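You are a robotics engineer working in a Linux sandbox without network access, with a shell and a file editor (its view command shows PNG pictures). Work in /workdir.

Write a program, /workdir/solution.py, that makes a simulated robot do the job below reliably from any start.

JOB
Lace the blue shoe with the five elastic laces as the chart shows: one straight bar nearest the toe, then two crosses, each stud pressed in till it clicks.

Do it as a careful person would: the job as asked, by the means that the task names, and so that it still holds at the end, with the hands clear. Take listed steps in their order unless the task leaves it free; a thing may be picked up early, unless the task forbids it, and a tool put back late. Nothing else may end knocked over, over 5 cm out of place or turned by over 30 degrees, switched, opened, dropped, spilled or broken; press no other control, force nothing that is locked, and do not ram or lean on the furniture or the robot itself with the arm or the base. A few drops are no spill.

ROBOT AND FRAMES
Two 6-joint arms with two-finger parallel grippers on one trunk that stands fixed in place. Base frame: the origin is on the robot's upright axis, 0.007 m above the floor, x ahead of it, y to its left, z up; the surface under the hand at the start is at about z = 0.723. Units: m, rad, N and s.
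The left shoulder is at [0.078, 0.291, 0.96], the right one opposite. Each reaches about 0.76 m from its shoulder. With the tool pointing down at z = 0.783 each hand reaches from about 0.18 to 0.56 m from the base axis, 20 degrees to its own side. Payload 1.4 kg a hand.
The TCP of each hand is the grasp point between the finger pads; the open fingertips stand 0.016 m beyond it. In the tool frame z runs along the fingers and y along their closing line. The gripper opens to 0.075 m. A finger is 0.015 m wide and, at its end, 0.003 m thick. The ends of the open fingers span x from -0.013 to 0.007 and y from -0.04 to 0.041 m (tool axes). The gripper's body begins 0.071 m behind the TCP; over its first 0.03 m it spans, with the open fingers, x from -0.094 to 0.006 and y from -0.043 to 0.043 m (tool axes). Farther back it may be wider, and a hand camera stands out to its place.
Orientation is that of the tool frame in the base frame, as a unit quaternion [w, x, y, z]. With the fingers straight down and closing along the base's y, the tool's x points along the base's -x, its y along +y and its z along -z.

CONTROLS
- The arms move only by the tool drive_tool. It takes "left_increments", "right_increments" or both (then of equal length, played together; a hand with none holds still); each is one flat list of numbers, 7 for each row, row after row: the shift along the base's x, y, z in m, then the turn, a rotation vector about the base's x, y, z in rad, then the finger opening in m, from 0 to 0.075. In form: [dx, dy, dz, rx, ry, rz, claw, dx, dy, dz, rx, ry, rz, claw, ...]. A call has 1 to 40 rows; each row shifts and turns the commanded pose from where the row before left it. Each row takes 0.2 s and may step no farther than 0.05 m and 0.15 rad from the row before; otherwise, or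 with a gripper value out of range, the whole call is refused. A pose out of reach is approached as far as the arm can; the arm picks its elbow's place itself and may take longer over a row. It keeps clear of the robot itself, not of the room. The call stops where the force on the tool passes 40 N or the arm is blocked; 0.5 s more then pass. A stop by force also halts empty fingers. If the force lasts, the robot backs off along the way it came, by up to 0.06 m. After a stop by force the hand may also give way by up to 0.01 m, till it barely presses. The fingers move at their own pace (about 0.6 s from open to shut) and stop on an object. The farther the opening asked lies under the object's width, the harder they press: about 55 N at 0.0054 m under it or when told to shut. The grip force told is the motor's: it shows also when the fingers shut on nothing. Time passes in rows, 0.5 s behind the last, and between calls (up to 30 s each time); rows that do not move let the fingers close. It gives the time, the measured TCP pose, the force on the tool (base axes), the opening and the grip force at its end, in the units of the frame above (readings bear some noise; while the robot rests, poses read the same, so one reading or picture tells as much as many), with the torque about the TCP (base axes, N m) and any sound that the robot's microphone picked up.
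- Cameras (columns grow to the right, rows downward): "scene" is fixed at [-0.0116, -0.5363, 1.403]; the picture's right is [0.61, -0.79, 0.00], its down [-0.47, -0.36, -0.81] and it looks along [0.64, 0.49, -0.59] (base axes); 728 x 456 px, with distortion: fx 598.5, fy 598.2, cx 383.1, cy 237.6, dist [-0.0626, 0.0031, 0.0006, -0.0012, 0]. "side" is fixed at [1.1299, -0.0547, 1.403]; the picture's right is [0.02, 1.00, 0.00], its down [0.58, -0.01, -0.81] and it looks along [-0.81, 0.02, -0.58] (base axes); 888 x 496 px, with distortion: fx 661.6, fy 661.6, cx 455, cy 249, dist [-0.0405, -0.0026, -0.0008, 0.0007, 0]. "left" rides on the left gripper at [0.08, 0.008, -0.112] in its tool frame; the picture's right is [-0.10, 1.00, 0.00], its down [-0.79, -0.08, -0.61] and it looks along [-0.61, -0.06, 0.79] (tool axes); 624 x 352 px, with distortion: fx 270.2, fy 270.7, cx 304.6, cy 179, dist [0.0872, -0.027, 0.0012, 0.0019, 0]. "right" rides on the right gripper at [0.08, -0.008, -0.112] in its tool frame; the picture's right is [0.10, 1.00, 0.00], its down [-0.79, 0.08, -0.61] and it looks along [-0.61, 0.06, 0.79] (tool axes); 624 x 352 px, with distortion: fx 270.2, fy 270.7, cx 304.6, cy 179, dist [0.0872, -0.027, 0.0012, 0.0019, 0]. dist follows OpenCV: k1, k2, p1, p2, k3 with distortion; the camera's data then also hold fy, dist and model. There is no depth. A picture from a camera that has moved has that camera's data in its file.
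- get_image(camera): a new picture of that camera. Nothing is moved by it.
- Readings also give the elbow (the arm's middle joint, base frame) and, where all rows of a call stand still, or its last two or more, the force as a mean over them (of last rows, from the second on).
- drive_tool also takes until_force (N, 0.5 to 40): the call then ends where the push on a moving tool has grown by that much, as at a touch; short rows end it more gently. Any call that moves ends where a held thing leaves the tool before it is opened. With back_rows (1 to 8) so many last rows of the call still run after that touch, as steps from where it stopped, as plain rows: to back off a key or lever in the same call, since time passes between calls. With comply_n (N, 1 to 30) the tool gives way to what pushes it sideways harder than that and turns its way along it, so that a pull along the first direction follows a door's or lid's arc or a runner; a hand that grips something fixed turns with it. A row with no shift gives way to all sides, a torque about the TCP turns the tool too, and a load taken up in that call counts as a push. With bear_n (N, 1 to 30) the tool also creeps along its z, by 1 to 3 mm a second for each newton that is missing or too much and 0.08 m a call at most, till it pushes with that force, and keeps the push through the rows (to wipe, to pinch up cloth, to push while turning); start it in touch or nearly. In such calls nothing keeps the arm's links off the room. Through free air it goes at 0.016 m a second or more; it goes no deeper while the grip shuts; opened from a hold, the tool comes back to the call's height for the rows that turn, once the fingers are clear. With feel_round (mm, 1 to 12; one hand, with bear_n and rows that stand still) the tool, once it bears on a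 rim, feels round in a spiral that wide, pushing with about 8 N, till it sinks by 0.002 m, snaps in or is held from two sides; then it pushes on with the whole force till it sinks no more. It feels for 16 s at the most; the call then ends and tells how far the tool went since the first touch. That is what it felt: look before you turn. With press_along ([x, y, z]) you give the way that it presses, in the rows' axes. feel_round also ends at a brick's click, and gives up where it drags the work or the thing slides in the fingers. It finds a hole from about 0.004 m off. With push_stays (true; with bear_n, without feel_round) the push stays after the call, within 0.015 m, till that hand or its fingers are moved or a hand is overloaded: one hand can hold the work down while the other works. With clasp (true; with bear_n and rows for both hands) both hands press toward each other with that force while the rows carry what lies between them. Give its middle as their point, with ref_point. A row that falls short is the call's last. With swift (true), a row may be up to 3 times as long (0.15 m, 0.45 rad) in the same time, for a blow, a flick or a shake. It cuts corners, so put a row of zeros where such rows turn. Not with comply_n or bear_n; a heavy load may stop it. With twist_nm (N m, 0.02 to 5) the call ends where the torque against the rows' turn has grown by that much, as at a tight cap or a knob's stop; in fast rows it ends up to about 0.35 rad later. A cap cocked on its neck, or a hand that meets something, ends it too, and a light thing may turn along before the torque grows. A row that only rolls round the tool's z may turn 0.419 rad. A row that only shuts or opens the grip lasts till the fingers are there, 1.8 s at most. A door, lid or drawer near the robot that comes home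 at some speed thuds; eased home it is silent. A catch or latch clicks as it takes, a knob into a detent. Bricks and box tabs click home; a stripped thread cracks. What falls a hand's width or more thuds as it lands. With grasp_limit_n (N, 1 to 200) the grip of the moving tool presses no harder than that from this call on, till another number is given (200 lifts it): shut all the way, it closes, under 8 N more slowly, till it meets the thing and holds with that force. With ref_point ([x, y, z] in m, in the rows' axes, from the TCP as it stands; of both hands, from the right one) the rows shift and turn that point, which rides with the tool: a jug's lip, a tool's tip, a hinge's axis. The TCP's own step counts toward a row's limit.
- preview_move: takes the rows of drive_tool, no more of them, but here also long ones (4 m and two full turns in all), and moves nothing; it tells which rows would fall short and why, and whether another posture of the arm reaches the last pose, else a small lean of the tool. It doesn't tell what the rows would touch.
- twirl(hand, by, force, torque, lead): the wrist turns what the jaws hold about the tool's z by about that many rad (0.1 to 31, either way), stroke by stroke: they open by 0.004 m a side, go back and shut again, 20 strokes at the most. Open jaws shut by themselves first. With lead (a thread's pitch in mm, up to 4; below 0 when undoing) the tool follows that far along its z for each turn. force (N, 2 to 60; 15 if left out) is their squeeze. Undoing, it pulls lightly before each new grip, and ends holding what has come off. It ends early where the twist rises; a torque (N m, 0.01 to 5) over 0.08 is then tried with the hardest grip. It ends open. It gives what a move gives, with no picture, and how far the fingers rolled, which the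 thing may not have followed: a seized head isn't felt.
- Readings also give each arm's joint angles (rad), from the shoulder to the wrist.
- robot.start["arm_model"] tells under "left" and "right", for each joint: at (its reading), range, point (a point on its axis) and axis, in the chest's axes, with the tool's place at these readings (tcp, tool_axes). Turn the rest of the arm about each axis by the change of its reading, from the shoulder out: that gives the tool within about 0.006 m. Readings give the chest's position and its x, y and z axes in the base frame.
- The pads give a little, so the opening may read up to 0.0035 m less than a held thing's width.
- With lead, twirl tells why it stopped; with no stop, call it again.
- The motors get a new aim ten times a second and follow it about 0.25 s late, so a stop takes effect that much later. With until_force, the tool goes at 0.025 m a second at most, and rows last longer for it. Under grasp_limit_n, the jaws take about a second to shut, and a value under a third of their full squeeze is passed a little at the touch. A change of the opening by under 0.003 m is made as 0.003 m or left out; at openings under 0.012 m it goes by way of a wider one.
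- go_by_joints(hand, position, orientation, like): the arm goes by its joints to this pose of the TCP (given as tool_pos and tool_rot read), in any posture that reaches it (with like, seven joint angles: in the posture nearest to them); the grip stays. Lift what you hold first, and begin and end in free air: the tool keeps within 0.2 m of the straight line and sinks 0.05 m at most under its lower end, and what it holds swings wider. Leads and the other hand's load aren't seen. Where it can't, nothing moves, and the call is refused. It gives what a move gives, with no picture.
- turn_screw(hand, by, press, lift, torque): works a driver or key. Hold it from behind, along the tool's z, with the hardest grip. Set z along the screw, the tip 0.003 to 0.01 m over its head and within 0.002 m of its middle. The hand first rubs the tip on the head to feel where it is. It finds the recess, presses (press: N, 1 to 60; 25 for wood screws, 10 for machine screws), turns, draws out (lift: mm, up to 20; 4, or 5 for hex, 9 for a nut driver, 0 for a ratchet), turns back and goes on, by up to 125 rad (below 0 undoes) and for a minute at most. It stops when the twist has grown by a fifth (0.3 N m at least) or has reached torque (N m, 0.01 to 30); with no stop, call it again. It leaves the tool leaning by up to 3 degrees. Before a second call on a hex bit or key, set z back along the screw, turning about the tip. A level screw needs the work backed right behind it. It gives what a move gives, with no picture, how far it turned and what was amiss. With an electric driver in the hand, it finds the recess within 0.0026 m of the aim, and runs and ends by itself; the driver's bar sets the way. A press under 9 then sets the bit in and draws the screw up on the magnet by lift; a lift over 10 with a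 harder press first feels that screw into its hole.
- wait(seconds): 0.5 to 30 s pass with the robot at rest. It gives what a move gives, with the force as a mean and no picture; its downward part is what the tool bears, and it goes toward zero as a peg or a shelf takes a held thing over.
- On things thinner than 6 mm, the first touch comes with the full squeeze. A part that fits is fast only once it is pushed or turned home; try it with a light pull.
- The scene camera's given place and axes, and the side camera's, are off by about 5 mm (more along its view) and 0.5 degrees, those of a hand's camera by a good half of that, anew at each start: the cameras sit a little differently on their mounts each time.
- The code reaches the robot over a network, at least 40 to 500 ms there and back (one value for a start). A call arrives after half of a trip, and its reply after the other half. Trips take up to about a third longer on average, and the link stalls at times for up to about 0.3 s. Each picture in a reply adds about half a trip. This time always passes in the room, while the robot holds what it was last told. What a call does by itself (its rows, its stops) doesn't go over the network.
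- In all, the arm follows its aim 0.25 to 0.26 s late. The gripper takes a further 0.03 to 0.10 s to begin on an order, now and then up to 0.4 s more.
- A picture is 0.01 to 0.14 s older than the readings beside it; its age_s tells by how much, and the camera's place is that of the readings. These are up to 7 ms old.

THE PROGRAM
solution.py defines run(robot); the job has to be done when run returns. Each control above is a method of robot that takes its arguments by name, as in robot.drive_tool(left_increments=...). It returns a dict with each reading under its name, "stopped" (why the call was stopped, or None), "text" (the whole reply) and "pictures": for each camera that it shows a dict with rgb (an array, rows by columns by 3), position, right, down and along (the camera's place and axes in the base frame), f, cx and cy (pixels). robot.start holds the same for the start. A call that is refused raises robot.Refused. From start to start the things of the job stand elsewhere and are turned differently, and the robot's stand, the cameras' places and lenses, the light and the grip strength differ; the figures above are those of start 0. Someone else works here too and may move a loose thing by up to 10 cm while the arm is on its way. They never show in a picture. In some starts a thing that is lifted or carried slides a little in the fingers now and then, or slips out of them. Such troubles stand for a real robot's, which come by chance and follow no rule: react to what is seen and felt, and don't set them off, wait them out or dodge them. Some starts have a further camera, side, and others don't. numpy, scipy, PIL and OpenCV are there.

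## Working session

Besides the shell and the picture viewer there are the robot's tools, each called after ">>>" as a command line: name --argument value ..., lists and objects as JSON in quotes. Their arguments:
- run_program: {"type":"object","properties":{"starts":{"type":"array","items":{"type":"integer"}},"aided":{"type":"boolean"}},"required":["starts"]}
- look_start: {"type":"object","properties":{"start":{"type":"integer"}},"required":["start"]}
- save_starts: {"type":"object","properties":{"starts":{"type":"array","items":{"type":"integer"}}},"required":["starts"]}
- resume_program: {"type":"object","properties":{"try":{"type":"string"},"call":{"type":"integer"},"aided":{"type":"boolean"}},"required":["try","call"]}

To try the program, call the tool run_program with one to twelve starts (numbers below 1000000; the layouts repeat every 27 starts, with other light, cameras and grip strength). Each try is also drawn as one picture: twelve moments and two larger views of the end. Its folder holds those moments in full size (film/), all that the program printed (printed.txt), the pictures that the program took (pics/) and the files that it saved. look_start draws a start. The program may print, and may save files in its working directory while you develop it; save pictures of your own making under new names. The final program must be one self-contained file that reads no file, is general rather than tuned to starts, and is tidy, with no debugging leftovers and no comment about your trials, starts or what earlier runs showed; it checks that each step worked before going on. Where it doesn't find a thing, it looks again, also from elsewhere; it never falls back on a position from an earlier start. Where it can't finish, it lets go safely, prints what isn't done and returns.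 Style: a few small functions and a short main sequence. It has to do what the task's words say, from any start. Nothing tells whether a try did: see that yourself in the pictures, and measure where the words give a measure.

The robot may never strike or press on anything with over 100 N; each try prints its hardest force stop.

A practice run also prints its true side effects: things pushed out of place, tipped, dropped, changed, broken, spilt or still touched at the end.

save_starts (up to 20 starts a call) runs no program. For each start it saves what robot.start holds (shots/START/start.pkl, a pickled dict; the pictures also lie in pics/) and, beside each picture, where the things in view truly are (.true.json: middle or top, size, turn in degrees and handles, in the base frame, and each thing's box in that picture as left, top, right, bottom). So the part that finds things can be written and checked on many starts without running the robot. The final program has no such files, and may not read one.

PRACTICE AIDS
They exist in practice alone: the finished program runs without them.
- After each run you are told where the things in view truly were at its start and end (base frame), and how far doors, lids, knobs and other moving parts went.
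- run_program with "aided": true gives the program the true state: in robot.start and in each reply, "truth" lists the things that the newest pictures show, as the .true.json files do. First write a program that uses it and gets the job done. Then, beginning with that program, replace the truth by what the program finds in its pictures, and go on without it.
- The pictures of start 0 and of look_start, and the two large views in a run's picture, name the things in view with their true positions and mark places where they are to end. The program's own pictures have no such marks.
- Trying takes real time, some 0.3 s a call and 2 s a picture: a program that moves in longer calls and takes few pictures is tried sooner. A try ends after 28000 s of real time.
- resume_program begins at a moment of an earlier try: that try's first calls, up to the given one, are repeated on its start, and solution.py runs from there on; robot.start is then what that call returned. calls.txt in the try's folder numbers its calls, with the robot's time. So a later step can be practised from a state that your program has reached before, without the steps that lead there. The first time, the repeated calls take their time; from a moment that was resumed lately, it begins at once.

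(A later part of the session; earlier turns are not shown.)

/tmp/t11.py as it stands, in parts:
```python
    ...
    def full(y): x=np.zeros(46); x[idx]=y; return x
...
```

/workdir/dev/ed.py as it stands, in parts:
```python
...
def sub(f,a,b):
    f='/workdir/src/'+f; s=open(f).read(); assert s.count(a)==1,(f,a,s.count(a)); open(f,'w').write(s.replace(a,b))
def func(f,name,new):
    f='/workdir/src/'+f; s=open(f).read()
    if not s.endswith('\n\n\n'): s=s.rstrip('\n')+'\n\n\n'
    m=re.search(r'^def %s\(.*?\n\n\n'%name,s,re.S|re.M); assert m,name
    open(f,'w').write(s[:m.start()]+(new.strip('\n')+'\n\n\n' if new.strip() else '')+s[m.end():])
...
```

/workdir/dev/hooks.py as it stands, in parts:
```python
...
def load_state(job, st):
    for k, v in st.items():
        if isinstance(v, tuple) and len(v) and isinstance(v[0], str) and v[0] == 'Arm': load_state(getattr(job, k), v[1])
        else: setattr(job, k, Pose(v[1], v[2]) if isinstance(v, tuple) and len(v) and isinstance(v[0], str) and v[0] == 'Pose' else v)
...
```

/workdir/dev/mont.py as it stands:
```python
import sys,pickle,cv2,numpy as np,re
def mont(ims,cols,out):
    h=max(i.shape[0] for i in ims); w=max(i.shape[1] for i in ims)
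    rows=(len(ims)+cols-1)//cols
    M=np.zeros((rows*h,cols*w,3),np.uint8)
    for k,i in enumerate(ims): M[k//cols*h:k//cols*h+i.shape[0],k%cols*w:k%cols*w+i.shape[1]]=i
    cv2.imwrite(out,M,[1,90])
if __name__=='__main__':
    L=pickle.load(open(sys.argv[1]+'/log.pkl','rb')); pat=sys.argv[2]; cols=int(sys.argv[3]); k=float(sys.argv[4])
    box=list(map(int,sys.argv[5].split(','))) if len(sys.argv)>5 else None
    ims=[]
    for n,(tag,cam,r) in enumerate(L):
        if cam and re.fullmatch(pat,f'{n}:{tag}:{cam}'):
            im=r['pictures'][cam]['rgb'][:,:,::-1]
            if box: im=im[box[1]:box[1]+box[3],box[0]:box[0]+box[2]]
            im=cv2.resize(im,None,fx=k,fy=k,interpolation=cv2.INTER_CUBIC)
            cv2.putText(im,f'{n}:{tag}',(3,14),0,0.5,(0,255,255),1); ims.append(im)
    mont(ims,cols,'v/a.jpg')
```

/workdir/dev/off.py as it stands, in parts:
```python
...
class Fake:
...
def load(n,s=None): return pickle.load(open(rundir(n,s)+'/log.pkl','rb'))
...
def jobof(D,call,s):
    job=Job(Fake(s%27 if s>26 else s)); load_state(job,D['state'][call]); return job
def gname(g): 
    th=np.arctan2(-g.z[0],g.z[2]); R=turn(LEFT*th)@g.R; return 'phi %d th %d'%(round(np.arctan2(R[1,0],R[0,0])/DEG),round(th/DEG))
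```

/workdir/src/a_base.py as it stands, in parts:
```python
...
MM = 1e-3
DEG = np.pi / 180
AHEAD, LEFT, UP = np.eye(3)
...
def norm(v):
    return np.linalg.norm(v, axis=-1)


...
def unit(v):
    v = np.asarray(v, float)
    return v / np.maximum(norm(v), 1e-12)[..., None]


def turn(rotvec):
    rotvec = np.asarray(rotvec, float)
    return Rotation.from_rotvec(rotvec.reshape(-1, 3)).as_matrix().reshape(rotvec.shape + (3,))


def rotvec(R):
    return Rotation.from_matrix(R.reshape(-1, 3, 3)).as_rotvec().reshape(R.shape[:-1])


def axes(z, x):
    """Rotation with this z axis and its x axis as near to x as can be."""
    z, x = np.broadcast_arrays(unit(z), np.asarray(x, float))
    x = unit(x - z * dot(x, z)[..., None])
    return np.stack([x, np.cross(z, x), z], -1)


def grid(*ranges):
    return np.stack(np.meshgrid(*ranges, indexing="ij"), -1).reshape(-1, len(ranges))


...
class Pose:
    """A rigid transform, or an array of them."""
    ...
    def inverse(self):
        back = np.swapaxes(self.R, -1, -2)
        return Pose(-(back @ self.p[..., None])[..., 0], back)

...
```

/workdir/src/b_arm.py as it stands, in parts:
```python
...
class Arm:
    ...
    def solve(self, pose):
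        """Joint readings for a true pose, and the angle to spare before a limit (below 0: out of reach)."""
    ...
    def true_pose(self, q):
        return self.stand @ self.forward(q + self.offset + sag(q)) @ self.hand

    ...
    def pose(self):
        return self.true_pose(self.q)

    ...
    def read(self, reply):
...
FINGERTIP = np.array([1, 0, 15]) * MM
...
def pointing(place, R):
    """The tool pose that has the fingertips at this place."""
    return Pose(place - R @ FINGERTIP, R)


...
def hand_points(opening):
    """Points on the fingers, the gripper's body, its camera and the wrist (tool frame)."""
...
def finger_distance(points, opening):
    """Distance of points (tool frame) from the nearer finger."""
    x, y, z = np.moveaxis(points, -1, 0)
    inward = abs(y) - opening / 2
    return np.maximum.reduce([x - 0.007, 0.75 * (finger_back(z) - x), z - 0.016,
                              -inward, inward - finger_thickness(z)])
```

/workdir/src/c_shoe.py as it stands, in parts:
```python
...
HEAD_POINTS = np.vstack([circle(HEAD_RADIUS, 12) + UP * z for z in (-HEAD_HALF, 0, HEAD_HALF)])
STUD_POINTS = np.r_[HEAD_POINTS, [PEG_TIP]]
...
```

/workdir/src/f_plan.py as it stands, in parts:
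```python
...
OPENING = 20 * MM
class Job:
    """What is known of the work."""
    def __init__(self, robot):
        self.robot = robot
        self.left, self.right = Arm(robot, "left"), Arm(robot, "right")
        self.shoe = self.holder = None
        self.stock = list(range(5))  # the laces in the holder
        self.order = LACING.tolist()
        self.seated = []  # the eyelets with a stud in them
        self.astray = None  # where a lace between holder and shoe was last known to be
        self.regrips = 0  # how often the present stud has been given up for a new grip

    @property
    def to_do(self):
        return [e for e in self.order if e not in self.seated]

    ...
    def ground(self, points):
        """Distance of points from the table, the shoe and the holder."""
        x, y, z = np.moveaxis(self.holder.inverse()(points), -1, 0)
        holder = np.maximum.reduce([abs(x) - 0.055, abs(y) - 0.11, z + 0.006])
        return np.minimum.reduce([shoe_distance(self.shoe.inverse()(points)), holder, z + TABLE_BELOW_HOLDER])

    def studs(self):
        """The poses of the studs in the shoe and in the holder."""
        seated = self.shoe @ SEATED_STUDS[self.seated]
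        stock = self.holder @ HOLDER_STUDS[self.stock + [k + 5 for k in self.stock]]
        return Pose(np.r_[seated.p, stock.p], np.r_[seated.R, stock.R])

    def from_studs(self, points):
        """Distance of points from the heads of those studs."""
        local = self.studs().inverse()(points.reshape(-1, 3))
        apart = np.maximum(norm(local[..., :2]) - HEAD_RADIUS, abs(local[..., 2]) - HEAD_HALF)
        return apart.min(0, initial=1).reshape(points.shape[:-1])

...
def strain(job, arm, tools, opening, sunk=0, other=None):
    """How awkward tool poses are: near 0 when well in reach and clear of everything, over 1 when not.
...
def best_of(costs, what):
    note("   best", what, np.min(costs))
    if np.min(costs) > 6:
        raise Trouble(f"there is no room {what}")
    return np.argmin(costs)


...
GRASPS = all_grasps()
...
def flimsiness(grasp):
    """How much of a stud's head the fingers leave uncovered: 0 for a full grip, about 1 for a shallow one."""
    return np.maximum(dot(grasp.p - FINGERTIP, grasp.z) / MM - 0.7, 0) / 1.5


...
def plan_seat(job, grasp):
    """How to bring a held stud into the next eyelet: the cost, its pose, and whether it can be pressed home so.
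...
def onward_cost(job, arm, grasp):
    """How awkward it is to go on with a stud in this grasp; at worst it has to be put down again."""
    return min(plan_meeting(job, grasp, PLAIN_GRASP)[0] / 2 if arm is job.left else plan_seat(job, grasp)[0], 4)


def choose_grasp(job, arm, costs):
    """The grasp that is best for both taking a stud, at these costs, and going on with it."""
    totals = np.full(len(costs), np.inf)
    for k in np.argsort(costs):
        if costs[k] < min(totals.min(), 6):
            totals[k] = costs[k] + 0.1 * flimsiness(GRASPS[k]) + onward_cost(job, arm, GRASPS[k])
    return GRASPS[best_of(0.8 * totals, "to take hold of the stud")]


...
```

```bash
cd /workdir && cat src/e_find.py src/g_survey.py; cat dev/hooks.py; cat dev/mk.sh
```

```text
# ---------------------------------------------------------------- finding the shoe and the holder

# Holder frame: origin amid the studs' heads, x along the laces. Lace k has the studs k and k + 5.
HOLDER_STUDS = Pose(grid([-0.031, 0.031], 0.042 * np.arange(-2, 3), [0]),
                    axes(-UP, np.repeat([AHEAD, -AHEAD], 5, 0)))
TABLE_BELOW_HOLDER = 20 * MM
TABLE_ABOUT = 0.73


def blue(rgb):
    r, g, b = np.moveaxis(rgb, -1, 0)
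    return (b > 1.15 * r) & (b > 1.05 * g)


def grey(rgb):
    r, g, b = np.moveaxis(rgb, -1, 0)
    return (rgb.max(-1) < 135) & (g < 1.1 * np.maximum(r, b)) & (np.ptp(rgb, axis=-1) < 0.4 * g)


def warm(rgb):
    r, g, b = np.moveaxis(rgb, -1, 0)
    return (r > 1.15 * g + 3) & (r > 1.5 * b + 4)


def orange(rgb):
    r, g, b = np.moveaxis(rgb, -1, 0)
    return warm(rgb) & (g > 1.3 * b)


def shoe_looks():
    """Points of the shoe on its board, each with the colour test that it should pass (+1) or fail (-1)."""
    angle = np.arange(10) * 10 * DEG
    half = np.stack(np.broadcast_arrays(UPPER_X[:, None], UPPER_RADIUS * np.sin(angle),
                                        UPPER_RADIUS * np.cos(angle) - 0.025), -1)[1:-1, 1::3].reshape(-1, 3)
    along = np.linspace(-0.09, 0.21, 9)
    return [(np.r_[half, half * [1, -1, 1]], blue, 1), (grid(along, [-0.072, 0.072], [-0.058]), warm, 1),
            (grid(along, [-0.125, 0.125], [-0.079]), blue, -1), (grid(along, [-0.125, 0.125], [-0.079]), warm, -1)]


def holder_looks(laces):
    """The same for the holder with these laces in it."""
    across = HOLDER_STUDS.p[laces, 1]
    between = grid([-0.04, 0, 0.03], 0.042 * np.array([-2.4, -1.5, -0.5, 0.5, 1.5, 2.4]), [-0.006])
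    return [(grid([-0.034, -0.028, 0.028, 0.034], np.r_[across - 0.003, across + 0.003], [0]), orange, 1),
            (between, grey, 0.7), (between, warm, -0.5), (grid([-0.08], [-0.08, 0, 0.08], [-0.02]), grey, -0.2),
            (grid([-0.03, 0.03], [-0.135, 0.135], [-0.02]), grey, -0.3)]


def find_thing(views, looks, level, leeway=0.06):
    """The pose on the table that best gives a thing its looks in the pictures, and how well the best one fits."""
    maps = [[blur(test(view.rgb), 1.2) for _, test, _ in looks] for view in views]

    def placed(x):
        return slid(Pose([0, 0, level]), x)

    def matches(x):
        return np.maximum(0, [sum(weight * sample(image, view.project(placed(x)(points)), 0).mean(-1)
                                  for image, (points, _, weight) in zip(images, looks))
                              for view, images in zip(views, maps)])

    tries = grid(np.arange(0.25, 0.8, 0.008), np.arange(-0.6, 0.6, 0.008), [0], np.arange(-1, 1.01, 0.125))
    x, _ = anneal(lambda x: (matches(x) ** 2).sum(0) - (x[:, 2] / leeway) ** 2, tries,
                  [0.006, 0.006, leeway / 15, 0.06])
    return placed(x), matches(x).max()


def find_heads(view, holder, studs, span):
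    """The holder's studs that show near their expected places: {number: pixel}."""
    thickness = cv2.distanceTransform(warm(blur(view.rgb, 0.6)).astype(np.uint8), cv2.DIST_L2, 5) - 0.8
    thickness *= thickness > 0.7 * cv2.dilate(thickness, np.ones((15, 15)))
    places, found = holder(HOLDER_STUDS.p), []
    for k in studs:
        cores = thickness * view.pixel_size(places[k]) > 4.3 * MM
        centres = cv2.connectedComponentsWithStats(cores.astype(np.uint8))[3][1:]
        found += [(k, *centre) for centre in centres if norm(centre - view.project(places[k])) < span]
    return agreeing(found, view.project(places), span)


# ---------------------------------------------------------------- measuring the work

ARM_ERRORS = [0.002, 0.012, 0.009, 0.045, 0.025, 0.04] + [0.5 * MM] * 3 + [0.004] * 3 + [0.003, 0.005]


def calibrate_arm(arm, thing, marks, sightings):
    """Fit the arm's errors and a level thing's pose to sightings of its marks: (view, {mark: pixel})."""
    def misses(x):
        arm.set_errors(x[4:])
        cameras = arm.true_pose(np.array([view.q for view, _ in sightings])) @ arm.mount
        points = slid(thing, x[:4])(marks)
        return np.vstack([view.at(cameras[k]).project(points[list(found)]) - list(found.values())
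                          for k, (view, found) in enumerate(sightings)])

    x = fit(lambda x: misses(x) / 2.5, [0.05, 0.05, 0.03, 0.3] + ARM_ERRORS)
    note("calibrated", arm.side, x * 1e3, len(misses(x)), np.median(norm(misses(x))))
    return slid(thing, x[:4]), np.median(norm(misses(x)))


def park(job, arm):
    out = turn(UP * 0.15 * arm.sign) @ AHEAD
    travel(job, arm, Pose(arm.base + 0.29 * out - 0.02 * UP, axes(0.45 * out - UP, -out)))
    arm.anchor()


def find_work(job):
    """Find the shoe and the holder roughly, and set both hand cameras right."""
    views = [View(picture) for picture in job.robot.start["pictures"].values()]
    job.shoe, _ = find_thing(views, shoe_looks(), TABLE_ABOUT + TABLE_BELOW_SHOE)
    job.holder, _ = find_thing(views, holder_looks(job.stock), TABLE_ABOUT + TABLE_BELOW_HOLDER)
    for arm in (job.left, job.right):
        park(job, arm)
    for arm in (job.left, job.right):
        for aside in (0.05, 0, 0.1, -0.05):
            bare = np.array([0.38, -arm.sign * aside, TABLE_ABOUT])
            if calibrate_camera(arm, peek(job, arm, bare, 0.6 * unit(bare - arm.base) - UP, 0.09)):
                break
        else:
            raise Trouble(f"the {arm.side} camera does not show its fingers clearly")
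        park(job, arm)


def survey_shoe(job):
    """Look at the eyelets from all sides, which gives both the shoe's pose and the right arm's errors."""
    arm, sightings, miss = job.right, [], np.inf
    ways = [(0.7, 0, 0), (0.5, -0.5, 0), (1.2, -0.6, 0.5), (2.2, 0, 0), (1.2, 0.6, -0.5), (0.7, 0.6, 0.2),
            (0.4, 0.6, 1.2), (0.1, 0, 0.6), (1.8, 0.8, 0.6), (1.8, -0.8, -0.6), (0.3, 0.5, -1), (0.4, -0.6, -1.2)]
    for ahead, aside, roll in ways * 2:
        view = peek(job, arm, job.shoe(INSTEP), job.shoe.R @ [ahead, aside, -1], 0.05 if sightings else 0.085, roll)
        found = find_eyelets(view, job.shoe, range(10), 22 if sightings else 60)
        note("survey", sorted(found))
        if len(found) >= 4 and (sightings or {0, 4} <= {e % 5 for e in found}):
            sightings.append((view, found))
            job.shoe, miss = calibrate_arm(arm, job.shoe, EYELETS.p, sightings)
        if len(sightings) >= len(ways) and miss < 1:
            return
    raise Trouble("the eyelets cannot be made out")


def holder_view(job, arm, steep=1, aside=0, roll=0, gap=0.11):
    """A picture of the holder, aimed at its far edge so that the fingers hide none of it."""
    out = unit((job.holder.p - arm.base) * [1, 1, 0])
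    return peek(job, arm, job.holder.p + 0.05 * out, out + aside * np.cross(UP, out) - steep * UP, gap, roll)


def survey_holder(job):
    """Look at the laces from several sides, which gives both the holder's pose and the left arm's errors."""
    arm, sightings = job.left, []
    for steep, aside, roll in [(0.8, 0, 0), (0.8, -0.5, 0.5), (0.45, 0, 0), (0.8, 0.5, -0.5), (1.3, 0, 0)]:
        view = holder_view(job, arm, steep, aside, roll, 0.11 if sightings else 0.15)
        if not sightings:
            job.holder, _ = find_thing([view], holder_looks(job.stock), job.holder.p[2])
        found = find_heads(view, job.holder, list(range(10)), 22)
        note("survey", sorted(found))
        if len(found) >= 5:
            sightings.append((view, found))
            job.holder, _ = calibrate_arm(arm, job.holder, HOLDER_STUDS.p, sightings)
    park(job, arm)


def find_again(job, view, thing, looks):
    """Where a thing that has been moved stands now, from this view and that of the scene camera."""
    scene = View(job.robot.get_image(camera="scene")["pictures"]["scene"])
    return find_thing([view, scene], looks, thing.p[2], 0.1 * MM)[0]


def check_holder(job):
    """See where the holder stands now; gives the laces in it that show."""
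    for steep in (0.6, 0.9, 0.45, 0.7):
        view = holder_view(job, job.left if job.holder.p[1] > -0.17 else job.right, steep)
        found = find_heads(view, job.holder, job.stock + [k + 5 for k in job.stock], 22)
        holder = realign(view, job.holder, HOLDER_STUDS.p, found, [0.02, 0.02, 0.2 * MM, 0.2])
        note("holder", holder.p * 1e3, sorted(found), job.stock)
        if len(found) > 1.3 * len(job.stock):
            job.holder = holder
            return [k for k in job.stock if k in found]
        job.holder = find_again(job, view, job.holder, holder_looks(job.stock))
    raise Trouble("the laces in the holder cannot be made out")


def align_shoe(job, view, shoe, span):
    """The shoe slid to where a picture shows its empty eyelets and seated studs, and those of each that show."""
    rings, heads = find_eyelets(view, shoe, range(10), span), {}
    for e in set(job.seated) - set(rings):
        with suppress(Trouble):
            heads[10 + e] = view.project(refind(view, shoe @ SEATED_STUDS[e], 0.4).p)
    marks = np.r_[EYELETS.p, SEATED_STUDS.p]
    return realign(view, shoe, marks, rings | heads, [0.01, 0.01, 0.1 * MM, 0.03]), rings, heads


def check_shoe(job):
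    """See where the shoe stands now, and make sure that no eyelet that has clicked is empty."""
    job.right.claw = 0.075
    for ahead, span in [(0.6, 14), (0.9, 25), (0.5, 25), (0.7, 25)]:
        view = peek(job, job.right, job.shoe(INSTEP), job.shoe.R @ [ahead, 0, -1], 0.045)
        shoe, rings, heads = align_shoe(job, view, align_shoe(job, view, job.shoe, span)[0], 8)
        if len(rings) + len(heads) >= 6:
            break
        if span > 14:
            job.shoe = find_again(job, view, job.shoe, shoe_looks())
    else:
        raise Trouble("the shoe cannot be made out")
    note("shoe", sorted(rings), sorted(heads), job.shoe.R.T @ (shoe(INSTEP) - job.shoe(INSTEP)) * 1e3, rotvec(shoe.R @ job.shoe.R.T)[2] / DEG, norm(view.project(shoe(np.r_[EYELETS.p, SEATED_STUDS.p][list(rings | heads)])) - list((rings | heads).values())))
    job.shoe = shoe
    if set(rings) & set(job.seated):
        job.seated, job.astray = [e for e in job.seated if e not in rings], job.shoe(INSTEP)
        raise Trouble("a stud has come out again")


def resting_places(job, near, reach):
    """Places within reach of a point where a loose stud's head may lie."""
    places = near + grid(*[np.linspace(-reach, reach, 90)] * 3)
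    places = places[norm(places - near) < reach]
    places = places[abs(job.ground(places) - 0.009) < 0.011]
    return places[job.clearance(places) > np.minimum(job.ground(places) - MM, 3 * MM)]


def find_loose(job, arm, targets, places):
    """The pose of a stud that lies at one of these places, from views of all its sides, aimed at each target in turn."""
    arm.claw = 0.075
    for target, tilt in zip(targets, (1, 0.7, 1.3)):
        views = [peek(job, arm, target, job.shoe.R @ [ahead, aside, -tilt], 0.035)
                 for ahead, aside in [(0.4, 0), (0.6, 1.3), (2, 0), (0.6, -1.3)]]
        for place in spots(views, places, job.studs()(HEAD_POINTS)):
            clear = [view for view in views if job.in_sight(view, place)]
            stud, score = find_stud(clear if len(clear) > 1 else views, place)
            note("loose", job.shoe.inverse()(stud.p) * 1e3, stud.z @ job.shoe.R, stud.x @ job.shoe.R, score)
            if score > 0.62 and job.from_studs(stud.p) > 4.5 * MM:
                note_loose(views, stud)
                return stud
    raise Trouble("the loose stud cannot be made out")


def find_dropped(job):
    """Look in ever wider circles for a lace that has slipped from a hand: the nearer arm and a stud's place."""
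    for aside in [0, *circle(0.1, 5), *circle(0.2, 9)]:
        level = job.holder.p[2] + 0.03
        near = np.clip(job.astray + aside, [0.28, -0.55, level], [job.holder.p[0] - 0.03, 0.55, level])
        arm = job.left if near[1] > -0.08 else job.right
        park(job, job.other(arm))
        arm.claw = 0.015
        view = peek(job, arm, near, unit(near - arm.base) - 0.5 * UP, 0.12)
        found = spots([view], resting_places(job, near, 0.14), job.studs()(HEAD_POINTS), 0.45)
        if found:
            return arm, found[0]
    raise Trouble("the dropped lace is nowhere to be seen")




# ================================================================ development hooks
import pickle, sys, time, contextlib, traceback
np.set_printoptions(precision=2, suppress=True, linewidth=220)
LOG = []; MOV = []; STATE = {}; OUT = [sys.stdout]; CALLS = [0]; TRUTH = [None]
def note(*a):
    print(*[round(float(x), 3) if isinstance(x, (float, np.floating)) else x for x in a], file=OUT[0], flush=True)
def note_move(arm):
    r = arm.reply
    extra = [l for l in r['text'].split('\n') if not l.startswith(('left_', 'right_', 'chest', 'time')) and 'joints allow' not in l]
    if r.get('truth'): TRUTH[0] = r['truth']
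    note(f"  [{CALLS[0]}] {arm.side[0]} t={r['time']} lag", ((arm.command - arm.q) * 1e3).round().astype(int), 'F', r[arm.side + '_force'], 'w', arm.width, r[arm.side + '_gripper_force'], r['stopped'] or '', extra or '')
    MOV.append(dict(call=CALLS[0], side=arm.side, q=arm.q, command=arm.command, t=r['time'], lag=arm.lag.copy(), f=r[arm.side + '_force'], tq=r[arm.side + '_ft_torque']))
def note_view(arm, view):
    LOG[-1].update(tag=sys._getframe(2).f_code.co_name + '<' + sys._getframe(3).f_code.co_name, q=arm.q, tool=(arm.pose.p, arm.pose.R), mount=(arm.mount.p, arm.mount.R), width=arm.width)
    view.index = len(LOG) - 1
def note_draw(view, stud):
    if hasattr(view, 'index') and LOG: LOG[view.index].setdefault('draw', []).append((view.pose.p, view.pose.R, stud.p, stud.R))
def note_state(job):
    STATE[CALLS[0]] = dump_state(job); note('==== STATE', CALLS[0], 'seated', job.seated)
    if job.regrips > globals().get('MAX_REGRIPS', 5): raise RuntimeError('enough regrips')
def enc(v):
    if isinstance(v, Pose): return ('Pose', v.p, v.R)
    if isinstance(v, Arm): return ('Arm', {k: enc(x) for k, x in vars(v).items() if k in ('offset', 'stand', 'hand', 'lag', 'mount', 'claw', 'command', 'held', 'q', 'glimpses')})
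    return copy.deepcopy(v)
def dump_state(job): return {k: enc(v) for k, v in vars(job).items() if k != 'robot'}
def load_state(job, st):
    for k, v in st.items():
        if isinstance(v, tuple) and len(v) and isinstance(v[0], str) and v[0] == 'Arm': load_state(getattr(job, k), v[1])
        else: setattr(job, k, Pose(v[1], v[2]) if isinstance(v, tuple) and len(v) and isinstance(v[0], str) and v[0] == 'Pose' else v)
def note_truth(near, radius=0.03):
    for t in TRUTH[0] or []:
        if 'stud' in t['name'] and norm(np.subtract(t['centre'], near)) < radius: note('   TRUE', t['centre'], 'yaw', t['yaw'], 'tilt', t['tilt'])
class Spy:
    def __init__(s, robot): s._r = robot; s.start = robot.start; s.Refused = robot.Refused; TRUTH[0] = robot.start.get('truth')
    def __getattr__(s, name):
        def call(**kw):
            try: r = getattr(s._r, name)(**kw)
            except s.Refused as e: note('REFUSED', name, e, str(kw)[:900]); raise
            CALLS[0] += 1
            if r.get('truth'): TRUTH[0] = r['truth']
            if name == 'get_image':
                p = dict(r['pictures'][kw['camera']]); p['rgb'] = cv2.imencode('.png', p['rgb'], [cv2.IMWRITE_PNG_COMPRESSION, 1])[1]
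                LOG.append(dict(call=CALLS[0], cam=kw['camera'], pic=p, truth=r.get('truth'), tag=''))
            return r
        return call
_run = run
def run(robot):
    OUT[0] = open('out.txt', 'w')
    try: _run(Spy(robot))
    except Exception: note(traceback.format_exc()); print(traceback.format_exc()[-150:])
    finally: pickle.dump(dict(log=LOG, mov=MOV, state=STATE), open('log.pkl', 'wb'))
def note_resume(job):
    if 'SAVED' in globals():
        load_state(job, SAVED)
        for k in ('find_work', 'survey_holder', 'survey_shoe'): globals()[k] = lambda job: None
        if 'right_tool_pos' in job.robot.start: job.left.read(job.robot.start); job.right.read(job.robot.start)
def true_stud(near):
    S = [t for t in TRUTH[0] or [] if 'stud' in t['name'] and norm(np.subtract(t['centre'], near)) < 0.02]
    return min(S, key=lambda t: norm(np.subtract(t['centre'], near))) if S else None
def note_stud(stud, frame=None):
    t = true_stud(stud.p)
    if t: note('   ERR true-believed', (t['centre'] - stud(3 * MM * UP)) @ (frame or stud).R * 1e3, 'tilt', t['tilt'], 'vs', round(np.arccos(-stud.z[2]) / DEG))
def note_held(arm, held): note_stud(arm.pose @ held, arm.pose)
TROUBLES = [0]
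def note_trouble(job):
    TROUBLES[0] += 1
    note('!!!! TROUBLE', sys.exc_info()[1], '<'.join(f.name for f in traceback.extract_tb(sys.exc_info()[2])[::-1]))
    if TROUBLES[0] > globals().get('MAX_TROUBLES', 5): raise RuntimeError('enough')

def note_loose(views, stud):
    for view in views: note_draw(view, stud)
    note_stud(stud)
def true_shoe():
    for t in TRUTH[0] or []:
        if 'tongue' in t['name']: STATE['shoe'] = (t['pivot'], t['axis'])
    if 'shoe' not in STATE: return None
    p, a = STATE['shoe']; y = -unit(a); x = unit(np.cross(y, UP))
    return Pose(p, np.stack([x, y, np.cross(x, y)], -1))
def note_peg(job):
    shoe, t = true_shoe(), true_stud(job.right.pose(FINGERTIP + 3 * MM * UP))
    if shoe is None or not t: return
    hole = shoe @ EYELETS[job.to_do[0]]
    mine = (job.shoe @ EYELETS[job.to_do[0]]).inverse() @ job.right.pose @ job.right.held if job.right.held is not None else Pose()
    note('   PEG true', hole.inverse()(np.array(t['centre'])) * 1e3 + [0, 0, 8], 'mine', mine(3 * MM * UP) * 1e3 + [0, 0, 8], 'tilt', t['tilt'], 'of', round(np.arccos(-hole.z[2]) / DEG), 'yaw', t['yaw'], 'of', round(np.arctan2(-hole.x[1], -hole.x[0]) / DEG), 'shoe', (shoe.p * 1e3).round(), 'w', job.right.width)
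#!/bin/bash
cd /workdir; cat src/*.py "$@" dev/hooks.py > solution.py; python -c "import ast;ast.parse(open('solution.py').read())"
```

```bash
cd /workdir && cat dev/off.py dev/loose.py dev/ed.py dev/st.py dev/sum.py dev/b.sh; nproc; ls runs | tail -30
```

```text
import sys,json,glob,re
sys.path.insert(0,'/workdir/dev')
def run(r): pass
for _f in sorted(glob.glob('/workdir/src/*.py')): exec(compile(open(_f).read(),_f,'exec'))
exec(open('/workdir/dev/hooks.py').read())
from mont import mont
def start(s): return pickle.load(open(f'/workdir/shots/{s}/start.pkl','rb'))
class Fake:
    def __init__(s,n): s.start=start(n)
def rundir(n,s=None): return glob.glob(f'/workdir/runs/{int(n):03d}_*'+(f'start{s}' if s is not None else ''))[0]
def load(n,s=None): return pickle.load(open(rundir(n,s)+'/log.pkl','rb'))
ARMS={k:Arm(Fake(0),k) for k in('left','right')}
def viewof(e):
    p=dict(e['pic']); p['rgb']=cv2.imdecode(p['rgb'],1); v=View(p)
    if 'q' in e: v.q=e['q']; v.tool=Pose(*e['tool']) if 'tool' in e else Pose(*e.get('lean',()))@ARMS[e['cam']].forward(e['q']+e['offset'])@Pose(e.get('shift',np.zeros(3))); v.pose=v.tool@Pose(*e['mount']); v.width=e['width']
    return v
def drawstud(view,studs,reach=0.022,k=6,edges=False,at=None):
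    at=studs[0].p if at is None else at
    half=int(reach/view.pixel_size(at)); c=view.project(at).round()-half; k=300/(2*half+1) if k is None or k==6 else k
    im=cv2.resize(cv2.getRectSubPix(view.rgb,(2*half+1,)*2,tuple(c+half)),None,fx=k,fy=k,interpolation=cv2.INTER_CUBIC).clip(0,255).astype(np.uint8)[:,:,::-1].copy()
    if edges:
        P=Patch(view,at,(half-0.5)*view.pixel_size(at)); m=cv2.resize(P.to_edge,im.shape[:2])<P.size*0.22; im[m]=(255,255,255)
    for s,col in zip(studs,[(0,255,0),(255,0,255),(255,255,0)]):
        pts,w=stud_outline(s,view.pose.p)
        for p,ww in zip((view.project(pts)-c+0.5)*k-0.5,w):
            if ww>0.1: cv2.circle(im,tuple((p*8).astype(int)),10,col,-1,cv2.LINE_AA,3)
    return im
def jobof(D,call,s):
    job=Job(Fake(s%27 if s>26 else s)); load_state(job,D['state'][call]); return job
def gname(g): 
    th=np.arctan2(-g.z[0],g.z[2]); R=turn(LEFT*th)@g.R; return 'phi %d th %d'%(round(np.arctan2(R[1,0],R[0,0])/DEG),round(th/DEG))
exec(open('/workdir/dev/off.py').read())
def cases(runs):
  for r in runs:
    for d in sorted(glob.glob(f'/workdir/runs/{r:03d}_*')):
        s=int(d.split('start')[-1]); D=load(r,s); ks=sorted(D['state'])
        for a,b in zip(ks,ks[1:]+[1e9]):
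            ev=[e for e in D['log'] if a<e['call']<=b and 'find_loose' in e['tag']]
            if not ev: continue
            job=Job(Fake(0)); st={k:v for k,v in D['state'][a].items() if k in vars(job)}; load_state(job,st)
            if not job.seated: continue
            T={tuple(t['centre']) for e in ev for t in e['truth'] or [] if 'stud' in t['name']}
            T=np.array([t for t in T if norm(np.array(t)-job.shoe(INSTEP))<0.1]); true=None
            if len(T):
                S=(job.shoe@SEATED_STUDS[job.seated])(3*MM*UP)
                offs=T-S[0]; offs=offs[norm(offs)<0.03]
                off=min(offs,key=lambda o:norm(T[:,None]-o-S).min(0).mean()+0.1*norm(o))
                dd=norm(T[:,None]-off-S).min(1); true=T[dd.argmax()]-off if dd.max()>0.006 else None
            yield f'{r}:{s}:{a}',job,[viewof(e) for e in ev],true
import re
def sub(f,a,b):
    f='/workdir/src/'+f; s=open(f).read(); assert s.count(a)==1,(f,a,s.count(a)); open(f,'w').write(s.replace(a,b))
def func(f,name,new):
    f='/workdir/src/'+f; s=open(f).read()
    if not s.endswith('\n\n\n'): s=s.rstrip('\n')+'\n\n\n'
    m=re.search(r'^def %s\(.*?\n\n\n'%name,s,re.S|re.M); assert m,name
    open(f,'w').write(s[:m.start()]+(new.strip('\n')+'\n\n\n' if new.strip() else '')+s[m.end():])
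def meth(f,name,new):
    f='/workdir/src/'+f; s=open(f).read()
    m=re.search(r'^    def %s\(.*?\n\n(?=    def |    @|\n)'%name,s,re.S|re.M); assert m,name
    open(f,'w').write(s[:m.start()]+(new.strip('\n')+'\n\n' if new.strip() else '')+s[m.end():])
# usage: st.py run[:start] call  -> prints python defining SAVED
import sys,pickle,glob,base64
a=sys.argv[1].split(':'); d=glob.glob(f'/workdir/runs/{int(a[0]):03d}_*'+(f'start{a[1]}' if len(a)>1 else ''))[0]
st=pickle.load(open(d+'/log.pkl','rb'))['state'][int(sys.argv[2])]
print("import base64,pickle\nSAVED=pickle.loads(base64.b64decode(%r))"%base64.b64encode(pickle.dumps(st)))
# usage: sum.py run -> one line per start
import sys,glob,re
for d in sorted(glob.glob(f'/workdir/runs/{int(sys.argv[1]):03d}_*'),key=lambda d:int(d.split('start')[-1])):
    out=[]; st=None
    for l in open(d+'/out.txt'):
        if l.startswith('pressed'): st=re.findall(r'-?[\d.]+',l)[:2]; out[-1:]=[out[-1].split('@')[0]+'@'+st[1].rstrip('.')+('r' if float(st[0]) else '')]
        if l.startswith('aim'): out.append(l.split()[1]+('' if 'home True' in l else 's')+('(%.1f)'%c if (c:=float(l.split('cost')[1].split()[0]))>1.5 else ''))
        if l.startswith('!!!!'): out.append('!['+l[13:].strip()[:60]+']')
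        for k in('thud','left the tool','REFUSED','Error'):
            if k in l: out.append('<'+k+'>')
        if l.startswith('  [') and re.search(r'\] w \S+ \S+ [a-z]',l): out.append('<stop:'+re.search(r'\] w \S+ \S+ (.{0,20})',l)[1]+'>')
    print(d.split('_')[-1],' '.join(out))
#!/bin/bash
# brief: b.sh run:start [regex] [width]
r=$(printf %03d ${1%%:*}); s=''; [[ $1 == *:* ]] && s=start${1##*:}
grep -E "${2:-^====|^!!!!|^loose|best to pick|REGRIP|^holder|stopped|thud|Error}" /workdir/runs/${r}_*$s/out.txt | cut -c1-${3:-150}
2
028_start3
028_start5
028_start6
028_start7
029_start3
030_start3
031_start3
032_start3
033_start29
033_start30
033_start31
033_start33
034_start2
034_start31
034_start33
034_start34
034_start35
034_start36
034_start37
034_start40
035_start36
036_start36
037_start40
038_start40
039_start40
040_start40
041_start33
041_start34
041_start37
041_start40
```

```bash
cd /workdir && sed -i "s/ks=sorted(D\['state'\])/ks=sorted(k for k in D['state'] if k!='shoe')/" dev/loose.py && grep -n -E "^====|^!!!!|best for the right" runs/041_start34/out.txt | tail -20 && cat > /tmp/t.py <<'E'
exec(open('/workdir/dev/off.py').read())
D=load(41,34); print([k for k in D['state']])
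job=jobof(D,285,34); arm=job.right
job.left.width=0.01; arm.width=arm.claw
out = turn(UP * 0.15 * arm.sign) @ AHEAD
goal=Pose(arm.base + 0.29 * out - 0.02 * UP, axes(0.45 * out - UP, -out))
q, spare = arm.solve(goal)
start, shift = arm.pose(FINGERTIP), goal(FINGERTIP) - arm.pose(FINGERTIP)
print(arm.q,q,start,shift,job.left.pose.p)
for arc in (0,):
    count = int(1.5 * max((norm(shift) + arc) / 0.035, norm(q - arm.q) / 0.16)) + 2
    t = np.sin(np.linspace(0, np.pi / 2, count + 1)[1:, None]) ** 2
    R = arm.true_pose(arm.q + (q - arm.q) * t).R
    want=pointing(start + shift * t + UP * arc * np.sin(np.pi * t) ** 0.7, R)
    path,sp = arm.solve(want)
    path=np.vstack([path[:-1].clip(arm.low + 0.04, arm.high - 0.04), q])
    tools = arm.true_pose(path[:-1])
    for k,c in enumerate(strain(job, arm, tools, max(arm.width, arm.claw), 0)): print(k,path[k],round(sp[k],2),round(c,2),(tools.p[k]-want.p[k])*1e3)
E
python /tmp/t.py
```

```text
564:   best for the right hand to get there 0.145
567:   best for the right hand to get there 0.171
579:   best for the right hand to get there 4.388
592:!!!! TROUBLE the right hand holds no stud check_held<close_on<hand_over<advance<lace
595:   best for the right hand to get there 61391.816
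596:==== STATE 285 seated [5, 0, 7, 1]
604:   best for the right hand to get there 77652.508
605:!!!! TROUBLE there is no room for the right hand to get there best_of<travel<find_dangling<hand_over<advance<lace
608:   best for the right hand to get there 85499.255
609:==== STATE 292 seated [5, 0, 7, 1]
617:   best for the right hand to get there 67963.359
618:!!!! TROUBLE there is no room for the right hand to get there best_of<travel<find_dangling<hand_over<advance<lace
621:   best for the right hand to get there 78070.644
622:==== STATE 299 seated [5, 0, 7, 1]
630:   best for the right hand to get there 42108.509
631:!!!! TROUBLE there is no room for the right hand to get there best_of<travel<find_dangling<hand_over<advance<lace
634:   best for the right hand to get there 83979.524
635:==== STATE 306 seated [5, 0, 7, 1]
643:   best for the right hand to get there 66734.962
644:!!!! TROUBLE there is no room for the right hand to get there best_of<travel<find_dangling<hand_over<advance<lace
[48, 63, 87, 'shoe', 105, 123, 138, 158, 177, 191, 209, 223, 244, 266, 285, 292, 299, 306]
[ 0.7   1.39  1.21 -1.31  0.73 -1.34] [ 0.12 -0.07  2.09  0.77  1.51 -0.05] [0.5  0.22 0.89] [-0.15 -0.48  0.03] [0.47 0.26 0.96]
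0 [ 0.7   1.38  1.22 -1.31  0.74 -1.34] 0.23 0.11 [-0.03 -0.   -0.03]
1 [ 0.7   1.35  1.27 -1.32  0.75 -1.33] 0.22 0.24 [-0.03 -0.   -0.03]
2 [ 0.7   1.31  1.34 -1.33  0.76 -1.31] 0.21 91.32 [-0.03 -0.   -0.03]
3 [ 0.69  1.26  1.43 -1.34  0.78 -1.29] 0.2 239741.75 [-0.03 -0.   -0.03]
4 [ 0.69  1.2   1.53 -1.34  0.81 -1.27] 0.19 2174.38 [-0.03 -0.   -0.03]
5 [ 0.69  1.13  1.64 -1.34  0.84 -1.23] 0.19 0.15 [-0.03 -0.   -0.03]
6 [ 0.68  1.05  1.76 -1.33  0.88 -1.19] 0.2 0.13 [-0.03 -0.   -0.03]
7 [ 0.68  0.96  1.87 -1.31  0.92 -1.15] 0.22 0.11 [-0.03 -0.   -0.03]
8 [ 0.67  0.87  1.98 -1.28  0.97 -1.09] 0.26 0.07 [-0.03 -0.   -0.03]
9 [ 0.67  0.78  2.09 -1.22  1.02 -1.03] 0.31 0.04 [-0.03 -0.   -0.03]
10 [ 0.66  0.68  2.18 -1.15  1.07 -0.96] 0.38 0.02 [-0.03 -0.   -0.03]
11 [ 0.65  0.57  2.26 -1.06  1.12 -0.89] 0.48 0.01 [-0.03 -0.01 -0.04]
12 [ 0.63  0.46  2.32 -0.95  1.17 -0.82] 0.59 0.0 [-0.03 -0.01 -0.04]
13 [ 0.62  0.35  2.37 -0.81  1.22 -0.74] 0.6 0.0 [-0.03 -0.01 -0.04]
14 [ 0.6   0.25  2.4  -0.67  1.26 -0.66] 0.62 0.0 [-0.03 -0.01 -0.04]
15 [ 0.57  0.15  2.41 -0.51  1.3  -0.58] 0.63 0.0 [-0.03 -0.01 -0.04]
16 [ 0.54  0.07  2.41 -0.35  1.34 -0.5 ] 0.63 0.0 [-0.03 -0.01 -0.04]
17 [ 0.51  0.01  2.39 -0.19  1.36 -0.43] 0.64 0.0 [-0.03 -0.01 -0.04]
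18 [ 0.47 -0.04  2.37 -0.05  1.39 -0.37] 0.64 0.0 [-0.03 -0.01 -0.04]
19 [ 0.43 -0.08  2.34  0.09  1.4  -0.31] 0.64 0.0 [-0.04 -0.01 -0.04]
20 [ 0.39 -0.1   2.3   0.22  1.42 -0.25] 0.64 0.0 [-0.04 -0.01 -0.03]
21 [ 0.35 -0.11  2.27  0.33  1.43 -0.21] 0.65 0.0 [-0.04 -0.01 -0.03]
22 [ 0.31 -0.12  2.23  0.43  1.45 -0.17] 0.65 0.0 [-0.04 -0.01 -0.03]
23 [ 0.27 -0.12  2.2   0.51  1.46 -0.14] 0.65 0.0 [-0.04 -0.01 -0.03]
24 [ 0.23 -0.11  2.17  0.58  1.47 -0.11] 0.65 0.0 [-0.04 -0.01 -0.02]
25 [ 0.2  -0.1   2.15  0.64  1.48 -0.09] 0.65 0.0 [-0.04 -0.01 -0.02]
26 [ 0.17 -0.09  2.13  0.69  1.49 -0.08] 0.65 0.0 [-0.04 -0.01 -0.02]
27 [ 0.15 -0.09  2.11  0.72  1.5  -0.06] 0.65 0.0 [-0.04 -0.01 -0.02]
28 [ 0.13 -0.08  2.1   0.75  1.51 -0.06] 0.65 0.0 [-0.04 -0.01 -0.02]
29 [ 0.12 -0.08  2.09  0.76  1.51 -0.05] 0.65 0.0 [-0.04 -0.   -0.02]
```

```bash
cd /workdir && cat >> /tmp/t.py <<'E'
tools=tools[np.arange(1,6)]; shape=hand_points(arm.claw); points=tools(shape); from_tips=norm(shape-FINGERTIP)
g=job.ground(points)-0.06*from_tips; print(g.min(-1),shape[g.argmin(-1)])
oh=job.left.pose(hand_points(job.left.width)); d,i=cKDTree(oh).query(points); d=d-0.02-0.15*from_tips; print(d.min(-1),shape[d.argmin(-1)])
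heads = tools.inverse()(job.studs()(HEAD_POINTS).reshape(-1, 3)); f=finger_distance(heads,arm.claw); print(f.min(-1),heads[np.arange(5),f.argmin(-1)])
E
python /tmp/t.py | tail -16
```

```text
29 [ 0.12 -0.08  2.09  0.76  1.51 -0.05] 0.65 0.0 [-0.04 -0.   -0.02]
[0.06 0.06 0.07 0.07 0.08] [[-0.01  0.04 -0.2 ]
 [-0.01  0.04 -0.2 ]
 [-0.01  0.04 -0.2 ]
 [-0.01  0.04 -0.2 ]
 [ 0.11  0.02 -0.14]]
[0.05 0.05 0.05 0.06 0.07] [[-0.   -0.01  0.02]
 [-0.   -0.01  0.02]
 [-0.   -0.01  0.02]
 [-0.   -0.01  0.02]
 [-0.   -0.01  0.02]]
[ 0.   -0.01 -0.01 -0.01  0.02] [[-0.04 -0.03 -0.52]
 [-0.03 -0.03 -0.52]
 [-0.01 -0.02 -0.51]
 [-0.   -0.02 -0.54]
 [ 0.02 -0.01 -0.53]]
```

```bash
cd /workdir && cat > /tmp/e1.py <<'E'
exec(open('/workdir/dev/ed.py').read())
sub('b_arm.py',"""z - 0.016,
                              -inward,""","""z - 0.016, -0.07 - z,
                              -inward,""")
sub('f_plan.py',"""        self.regrips = 0  # how often the present stud has been given up for a new grip
""","""        self.regrips = 0  # how often the present stud has been given up for a new grip
        self.missed = []  # the tool poses in which it could not be taken
""")
func('f_plan.py','choose_grasp','''
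def plan_reach(job, arm, stud, tool, sunk=0):
    """How best to bring the open fingers round a stud: the cost, the tool's last pose, and the way back from there."""
    swing, lean, aside = grid(np.arange(-60, 61, 20) * DEG, [-0.2, 0, 0.2], [-2 * MM, 0, 2 * MM]).T
    ends, ways = tool + np.outer(aside, tool.y), unit(np.c_[np.sin(swing), lean, -np.cos(swing)]) @ tool.R.T
    costs = []
    for far in (0, 4, 8, 13, 20, 35):
        tools = ends + far * MM * ways
        room = finger_distance(tools.inverse()(stud(HEAD_POINTS)), arm.claw).min(-1)
        costs.append(strain(job, arm, tools, arm.claw, sunk) + np.exp(-room / (1.2 * MM)))
    costs = np.max(costs, 0) + 0.02 * swing ** 2 + 0.1 * abs(lean)
    return costs.min(), ends[costs.argmin()], ways[costs.argmin()]


def choose_grasp(job, arm, costs, further=lambda k: 0):
    """The grasp that is best for both taking a stud and going on with it; `further` costs are slow to work out."""
    totals = np.full(len(costs), np.inf)
    costs = costs + 0.1 * flimsiness(GRASPS)
    for k in np.argsort(costs):
        if costs[k] < min(totals.min(), 6):
            totals[k] = costs[k] + onward_cost(job, arm, GRASPS[k])
            if totals[k] == totals.min():
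                totals[k] += max(further(k), 0)
    return GRASPS[best_of(0.8 * totals, "to take hold of the stud")]


def plan_pickup(job, arm, stud, sunk):
    """The best grasp for a loose stud; the fingers must not shut on a stud beside it as well."""
    tools = stud @ GRASPS.inverse()
    least = strain(job, arm, tools, arm.claw - 4 * MM, sunk)
    pinch = finger_distance(tools.inverse()(job.studs()(HEAD_POINTS).reshape(-1, 3)), 10 * MM).min(-1)
    missed = sum(np.exp(-(norm(rotvec(tools.R @ tool.R.T)) / 0.35) ** 2) for tool in job.missed)
    costs = least + 3 * np.exp(-pinch / (1.2 * MM)) + missed
    return choose_grasp(job, arm, costs, lambda k: plan_reach(job, arm, stud, tools[k], sunk)[0] - least[k])
''')
E
python /tmp/e1.py && cat > dev/pick.py <<'E'
# offline: plan pickups for logged loose studs
exec(open('/workdir/dev/off.py').read())
OUT[0]=open('/dev/null','w')
def pcases(runs):
  for r in runs:
    for d in sorted(glob.glob(f'/workdir/runs/{r:03d}_*')):
        s=int(d.split('start')[-1]); D=load(r,s); ks=sorted(k for k in D['state'] if k!='shoe')
        for a,b in zip(ks,ks[1:]+[1e9]):
            ev=[e for e in D['log'] if a<e['call']<=b and 'find_loose' in e['tag'] and 'draw' in e]
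            if not ev: continue
            job=Job(Fake(0)); st={k:v for k,v in D['state'][a].items() if k in vars(job)}; load_state(job,st)
            if not job.seated or not job.tethered: continue
            dr=ev[-1]['draw'][-1]; job.left.width=0.03; job.right.width=0.02
            yield f'{r}:{s}:{a}',job,Pose(dr[2],dr[3])
if __name__=='__main__':
  for name,job,stud in pcases(eval(sys.argv[1])):
    arm=job.right; arm.claw=OPENING; t=time.time()
    sunk = max(-job.ground(stud(STUD_POINTS)).min(), -2 * MM)
    try: g=plan_pickup(job,arm,stud,sunk)
    except Trouble as e: print(name,job.to_do[0],e); continue
    tool=stud@g.inverse(); c,end,way=plan_reach(job,arm,stud,tool,sunk)
    pinch = finger_distance(tool.inverse()(job.studs()(HEAD_POINTS).reshape(-1, 3)), 10 * MM).min(-1)
    sc,_,home=plan_seat(job,g)
    print(name,'e',job.to_do[0],gname(g),'reach %.2f aside %.0f'%(c,(end.p-tool.p)@tool.y*1e3),(way@tool.R).round(1),'pinch %.1f'%(pinch*1e3),'seat %.2f'%sc,home,'near %.1f'%(job.from_studs(stud.p)*1e3),'%.1fs'%(time.time()-t))
E
timeout 550 python dev/pick.py "[41,34]" 2>&1 | awk '{ if ($9>0.3 || $0 ~ /False|room/) print; n++ } END {print n}'
```

```text
41:33:192 e 6 phi -105 th -50 reach 0.05 aside 0 [ 0. -0. -1.] pinch 8.7 seat 1.10 False near 16.7 2.2s
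41:33:340 e 7 phi -75 th -50 reach 0.23 aside 0 [-0. -0. -1.] pinch 3.9 seat 1.09 False near 10.0 1.4s
41:33:546 e 9 phi -120 th -45 reach 0.66 aside 2 [ 0.3 -0.  -0.9] pinch 4.0 seat 1.66 False near 11.7 1.3s
41:33:577 e 9 phi -135 th -55 reach 0.60 aside 2 [ 0.3  0.  -0.9] pinch 4.7 seat 2.15 False near 11.2 0.8s
41:33:608 e 9 phi -120 th -50 reach 0.74 aside 2 [ 0.  0. -1.] pinch 3.9 seat 1.71 False near 10.9 0.6s
41:33:639 e 9 phi -120 th -50 reach 0.92 aside 2 [-0. -0. -1.] pinch 3.4 seat 1.71 False near 10.6 0.7s
41:33:668 e 9 phi -120 th -50 reach 0.90 aside 2 [ 0. -0. -1.] pinch 3.6 seat 1.71 False near 10.5 0.7s
41:33:702 e 9 phi -135 th -55 reach 0.99 aside 2 [-0. -0. -1.] pinch 3.7 seat 2.15 False near 10.1 0.6s
41:40:297 e 2 phi 120 th -75 reach 0.35 aside 0 [ 0.6  0.  -0.8] pinch 3.0 seat 1.69 False near 9.1 0.6s
41:40:443 e 3 phi 45 th 75 reach 1.24 aside 0 [-0. -0. -1.] pinch -0.0 seat 2.74 False near 7.2 0.3s
34:2:269 e 1 phi 60 th 65 reach 0.52 aside 0 [-0.  0. -1.] pinch 3.5 seat 1.55 False near 14.0 1.0s
34:2:509 e 3 phi 60 th 75 reach 0.46 aside 0 [ 0.  0. -1.] pinch 0.4 seat 2.20 False near 8.1 0.5s
34:2:644 e 4 phi 90 th -45 reach 0.16 aside 0 [ 0.  0. -1.] pinch 5.5 seat 1.16 False near 11.0 2.5s
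34:31:145 e 5 phi -75 th 55 reach 0.40 aside 0 [ 0. -0. -1.] pinch 36.8 seat 1.10 False near 54.9 1.6s
34:31:268 e 6 phi -60 th 60 reach 0.33 aside 0 [ 0.  0. -1.] pinch 5.1 seat 1.50 False near 17.2 1.2s
34:31:493 e 8 phi -105 th -45 reach 0.08 aside 0 [ 0.3  0.  -0.9] pinch 11.9 seat 1.09 False near 21.8 2.7s
34:31:598 e 9 phi 45 th -20 reach 1.98 aside -2 [-0.  0. -1.] pinch 1.8 seat 0.59 True near 7.8 0.7s
34:33:281 e 7 phi -15 th -75 reach 0.23 aside 0 [-0. -0. -1.] pinch 2.6 seat 1.28 False near 5.7 0.9s
34:33:314 e 7 phi -90 th -50 reach 0.21 aside 0 [-0. -0. -1.] pinch 4.0 seat 1.09 False near 11.3 1.5s
34:33:347 e 7 phi -105 th -85 reach 0.42 aside 0 [ 0.3  0.  -0.9] pinch 3.5 seat 2.04 False near 10.3 0.5s
34:33:369 e 7 phi -165 th -85 reach 0.37 aside 0 [-0.  0. -1.] pinch 3.7 seat 2.85 False near 11.1 0.5s
34:33:388 e 7 phi 150 th -110 reach 0.32 aside 0 [-0.  0. -1.] pinch 1.0 seat inf True near 3.6 0.4s
34:33:422 e 7 phi -120 th -85 reach 0.18 aside 0 [-0. -0. -1.] pinch 5.8 seat 2.86 False near 12.5 0.6s
34:33:447 e 7 phi -150 th -90 reach 0.41 aside 0 [ 0.  0. -1.] pinch 5.4 seat 3.72 False near 12.1 0.4s
34:33:515 e 7 phi -135 th -85 reach 0.20 aside 0 [ 0.3 -0.  -0.9] pinch 3.9 seat 3.33 False near 11.0 0.4s
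34:33:541 e 7 phi -75 th -45 reach 0.41 aside 2 [-0.  0. -1.] pinch 4.1 seat 1.72 True near 10.7 1.7s
34:34:248 e 1 phi 75 th 55 reach 0.38 aside 0 [-0.  0. -1.] pinch 4.2 seat 1.69 False near 16.8 1.2s
34:34:456 e 3 phi 105 th -35 reach 0.39 aside 0 [ 0.3 -0.  -0.9] pinch 12.6 seat 0.73 True near 23.6 2.2s
34:34:543 e 4 phi 90 th -45 reach 0.56 aside -2 [-0.  0. -1.] pinch 3.2 seat 1.25 False near 10.6 1.1s
34:34:577 e 4 phi 180 th -90 reach 1.00 aside -2 [ 0.  0. -1.] pinch 1.7 seat inf True near 7.4 0.4s
34:34:631 e 4 phi -150 th 60 reach 0.45 aside 0 [-0. -0. -1.] pinch 0.9 seat 2.80 False near 6.7 1.0s
34:34:671 e 4 phi 60 th 65 reach 2.13 aside -2 [ 0. -0. -1.] pinch 1.6 seat 2.72 False near 6.6 1.2s
34:36:269 e 2 phi 75 th -30 reach 0.46 aside 0 [ 0. -0. -1.] pinch 2.9 seat 0.74 True near 9.9 2.8s
34:36:368 e 3 phi 120 th -50 reach 0.07 aside 0 [ 0.  0. -1.] pinch 11.0 seat 1.10 False near 21.7 2.2s
34:36:487 e 4 phi 75 th -50 reach 1.28 aside -2 [ 0.  0. -1.] pinch 2.0 seat 1.18 False near 8.5 0.7s
34:36:521 e 4 phi 105 th -75 reach 1.52 aside -2 [-0. -0. -1.] pinch 1.9 seat 1.93 False near 9.8 0.5s
34:37:283 e 7 phi 15 th 30 reach 0.59 aside 0 [-0.9 -0.  -0.5] pinch 3.8 seat 0.84 True near 8.0 1.3s
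34:37:369 e 7 phi 180 th 55 reach 0.17 aside 0 [ 0.  0. -1.] pinch 5.8 seat 1.38 False near 13.2 1.3s
34:40:276 e 2 phi 75 th -55 reach 0.18 aside 0 [ 0. -0. -1.] pinch 4.0 seat 1.09 False near 10.3 1.8s
84
```

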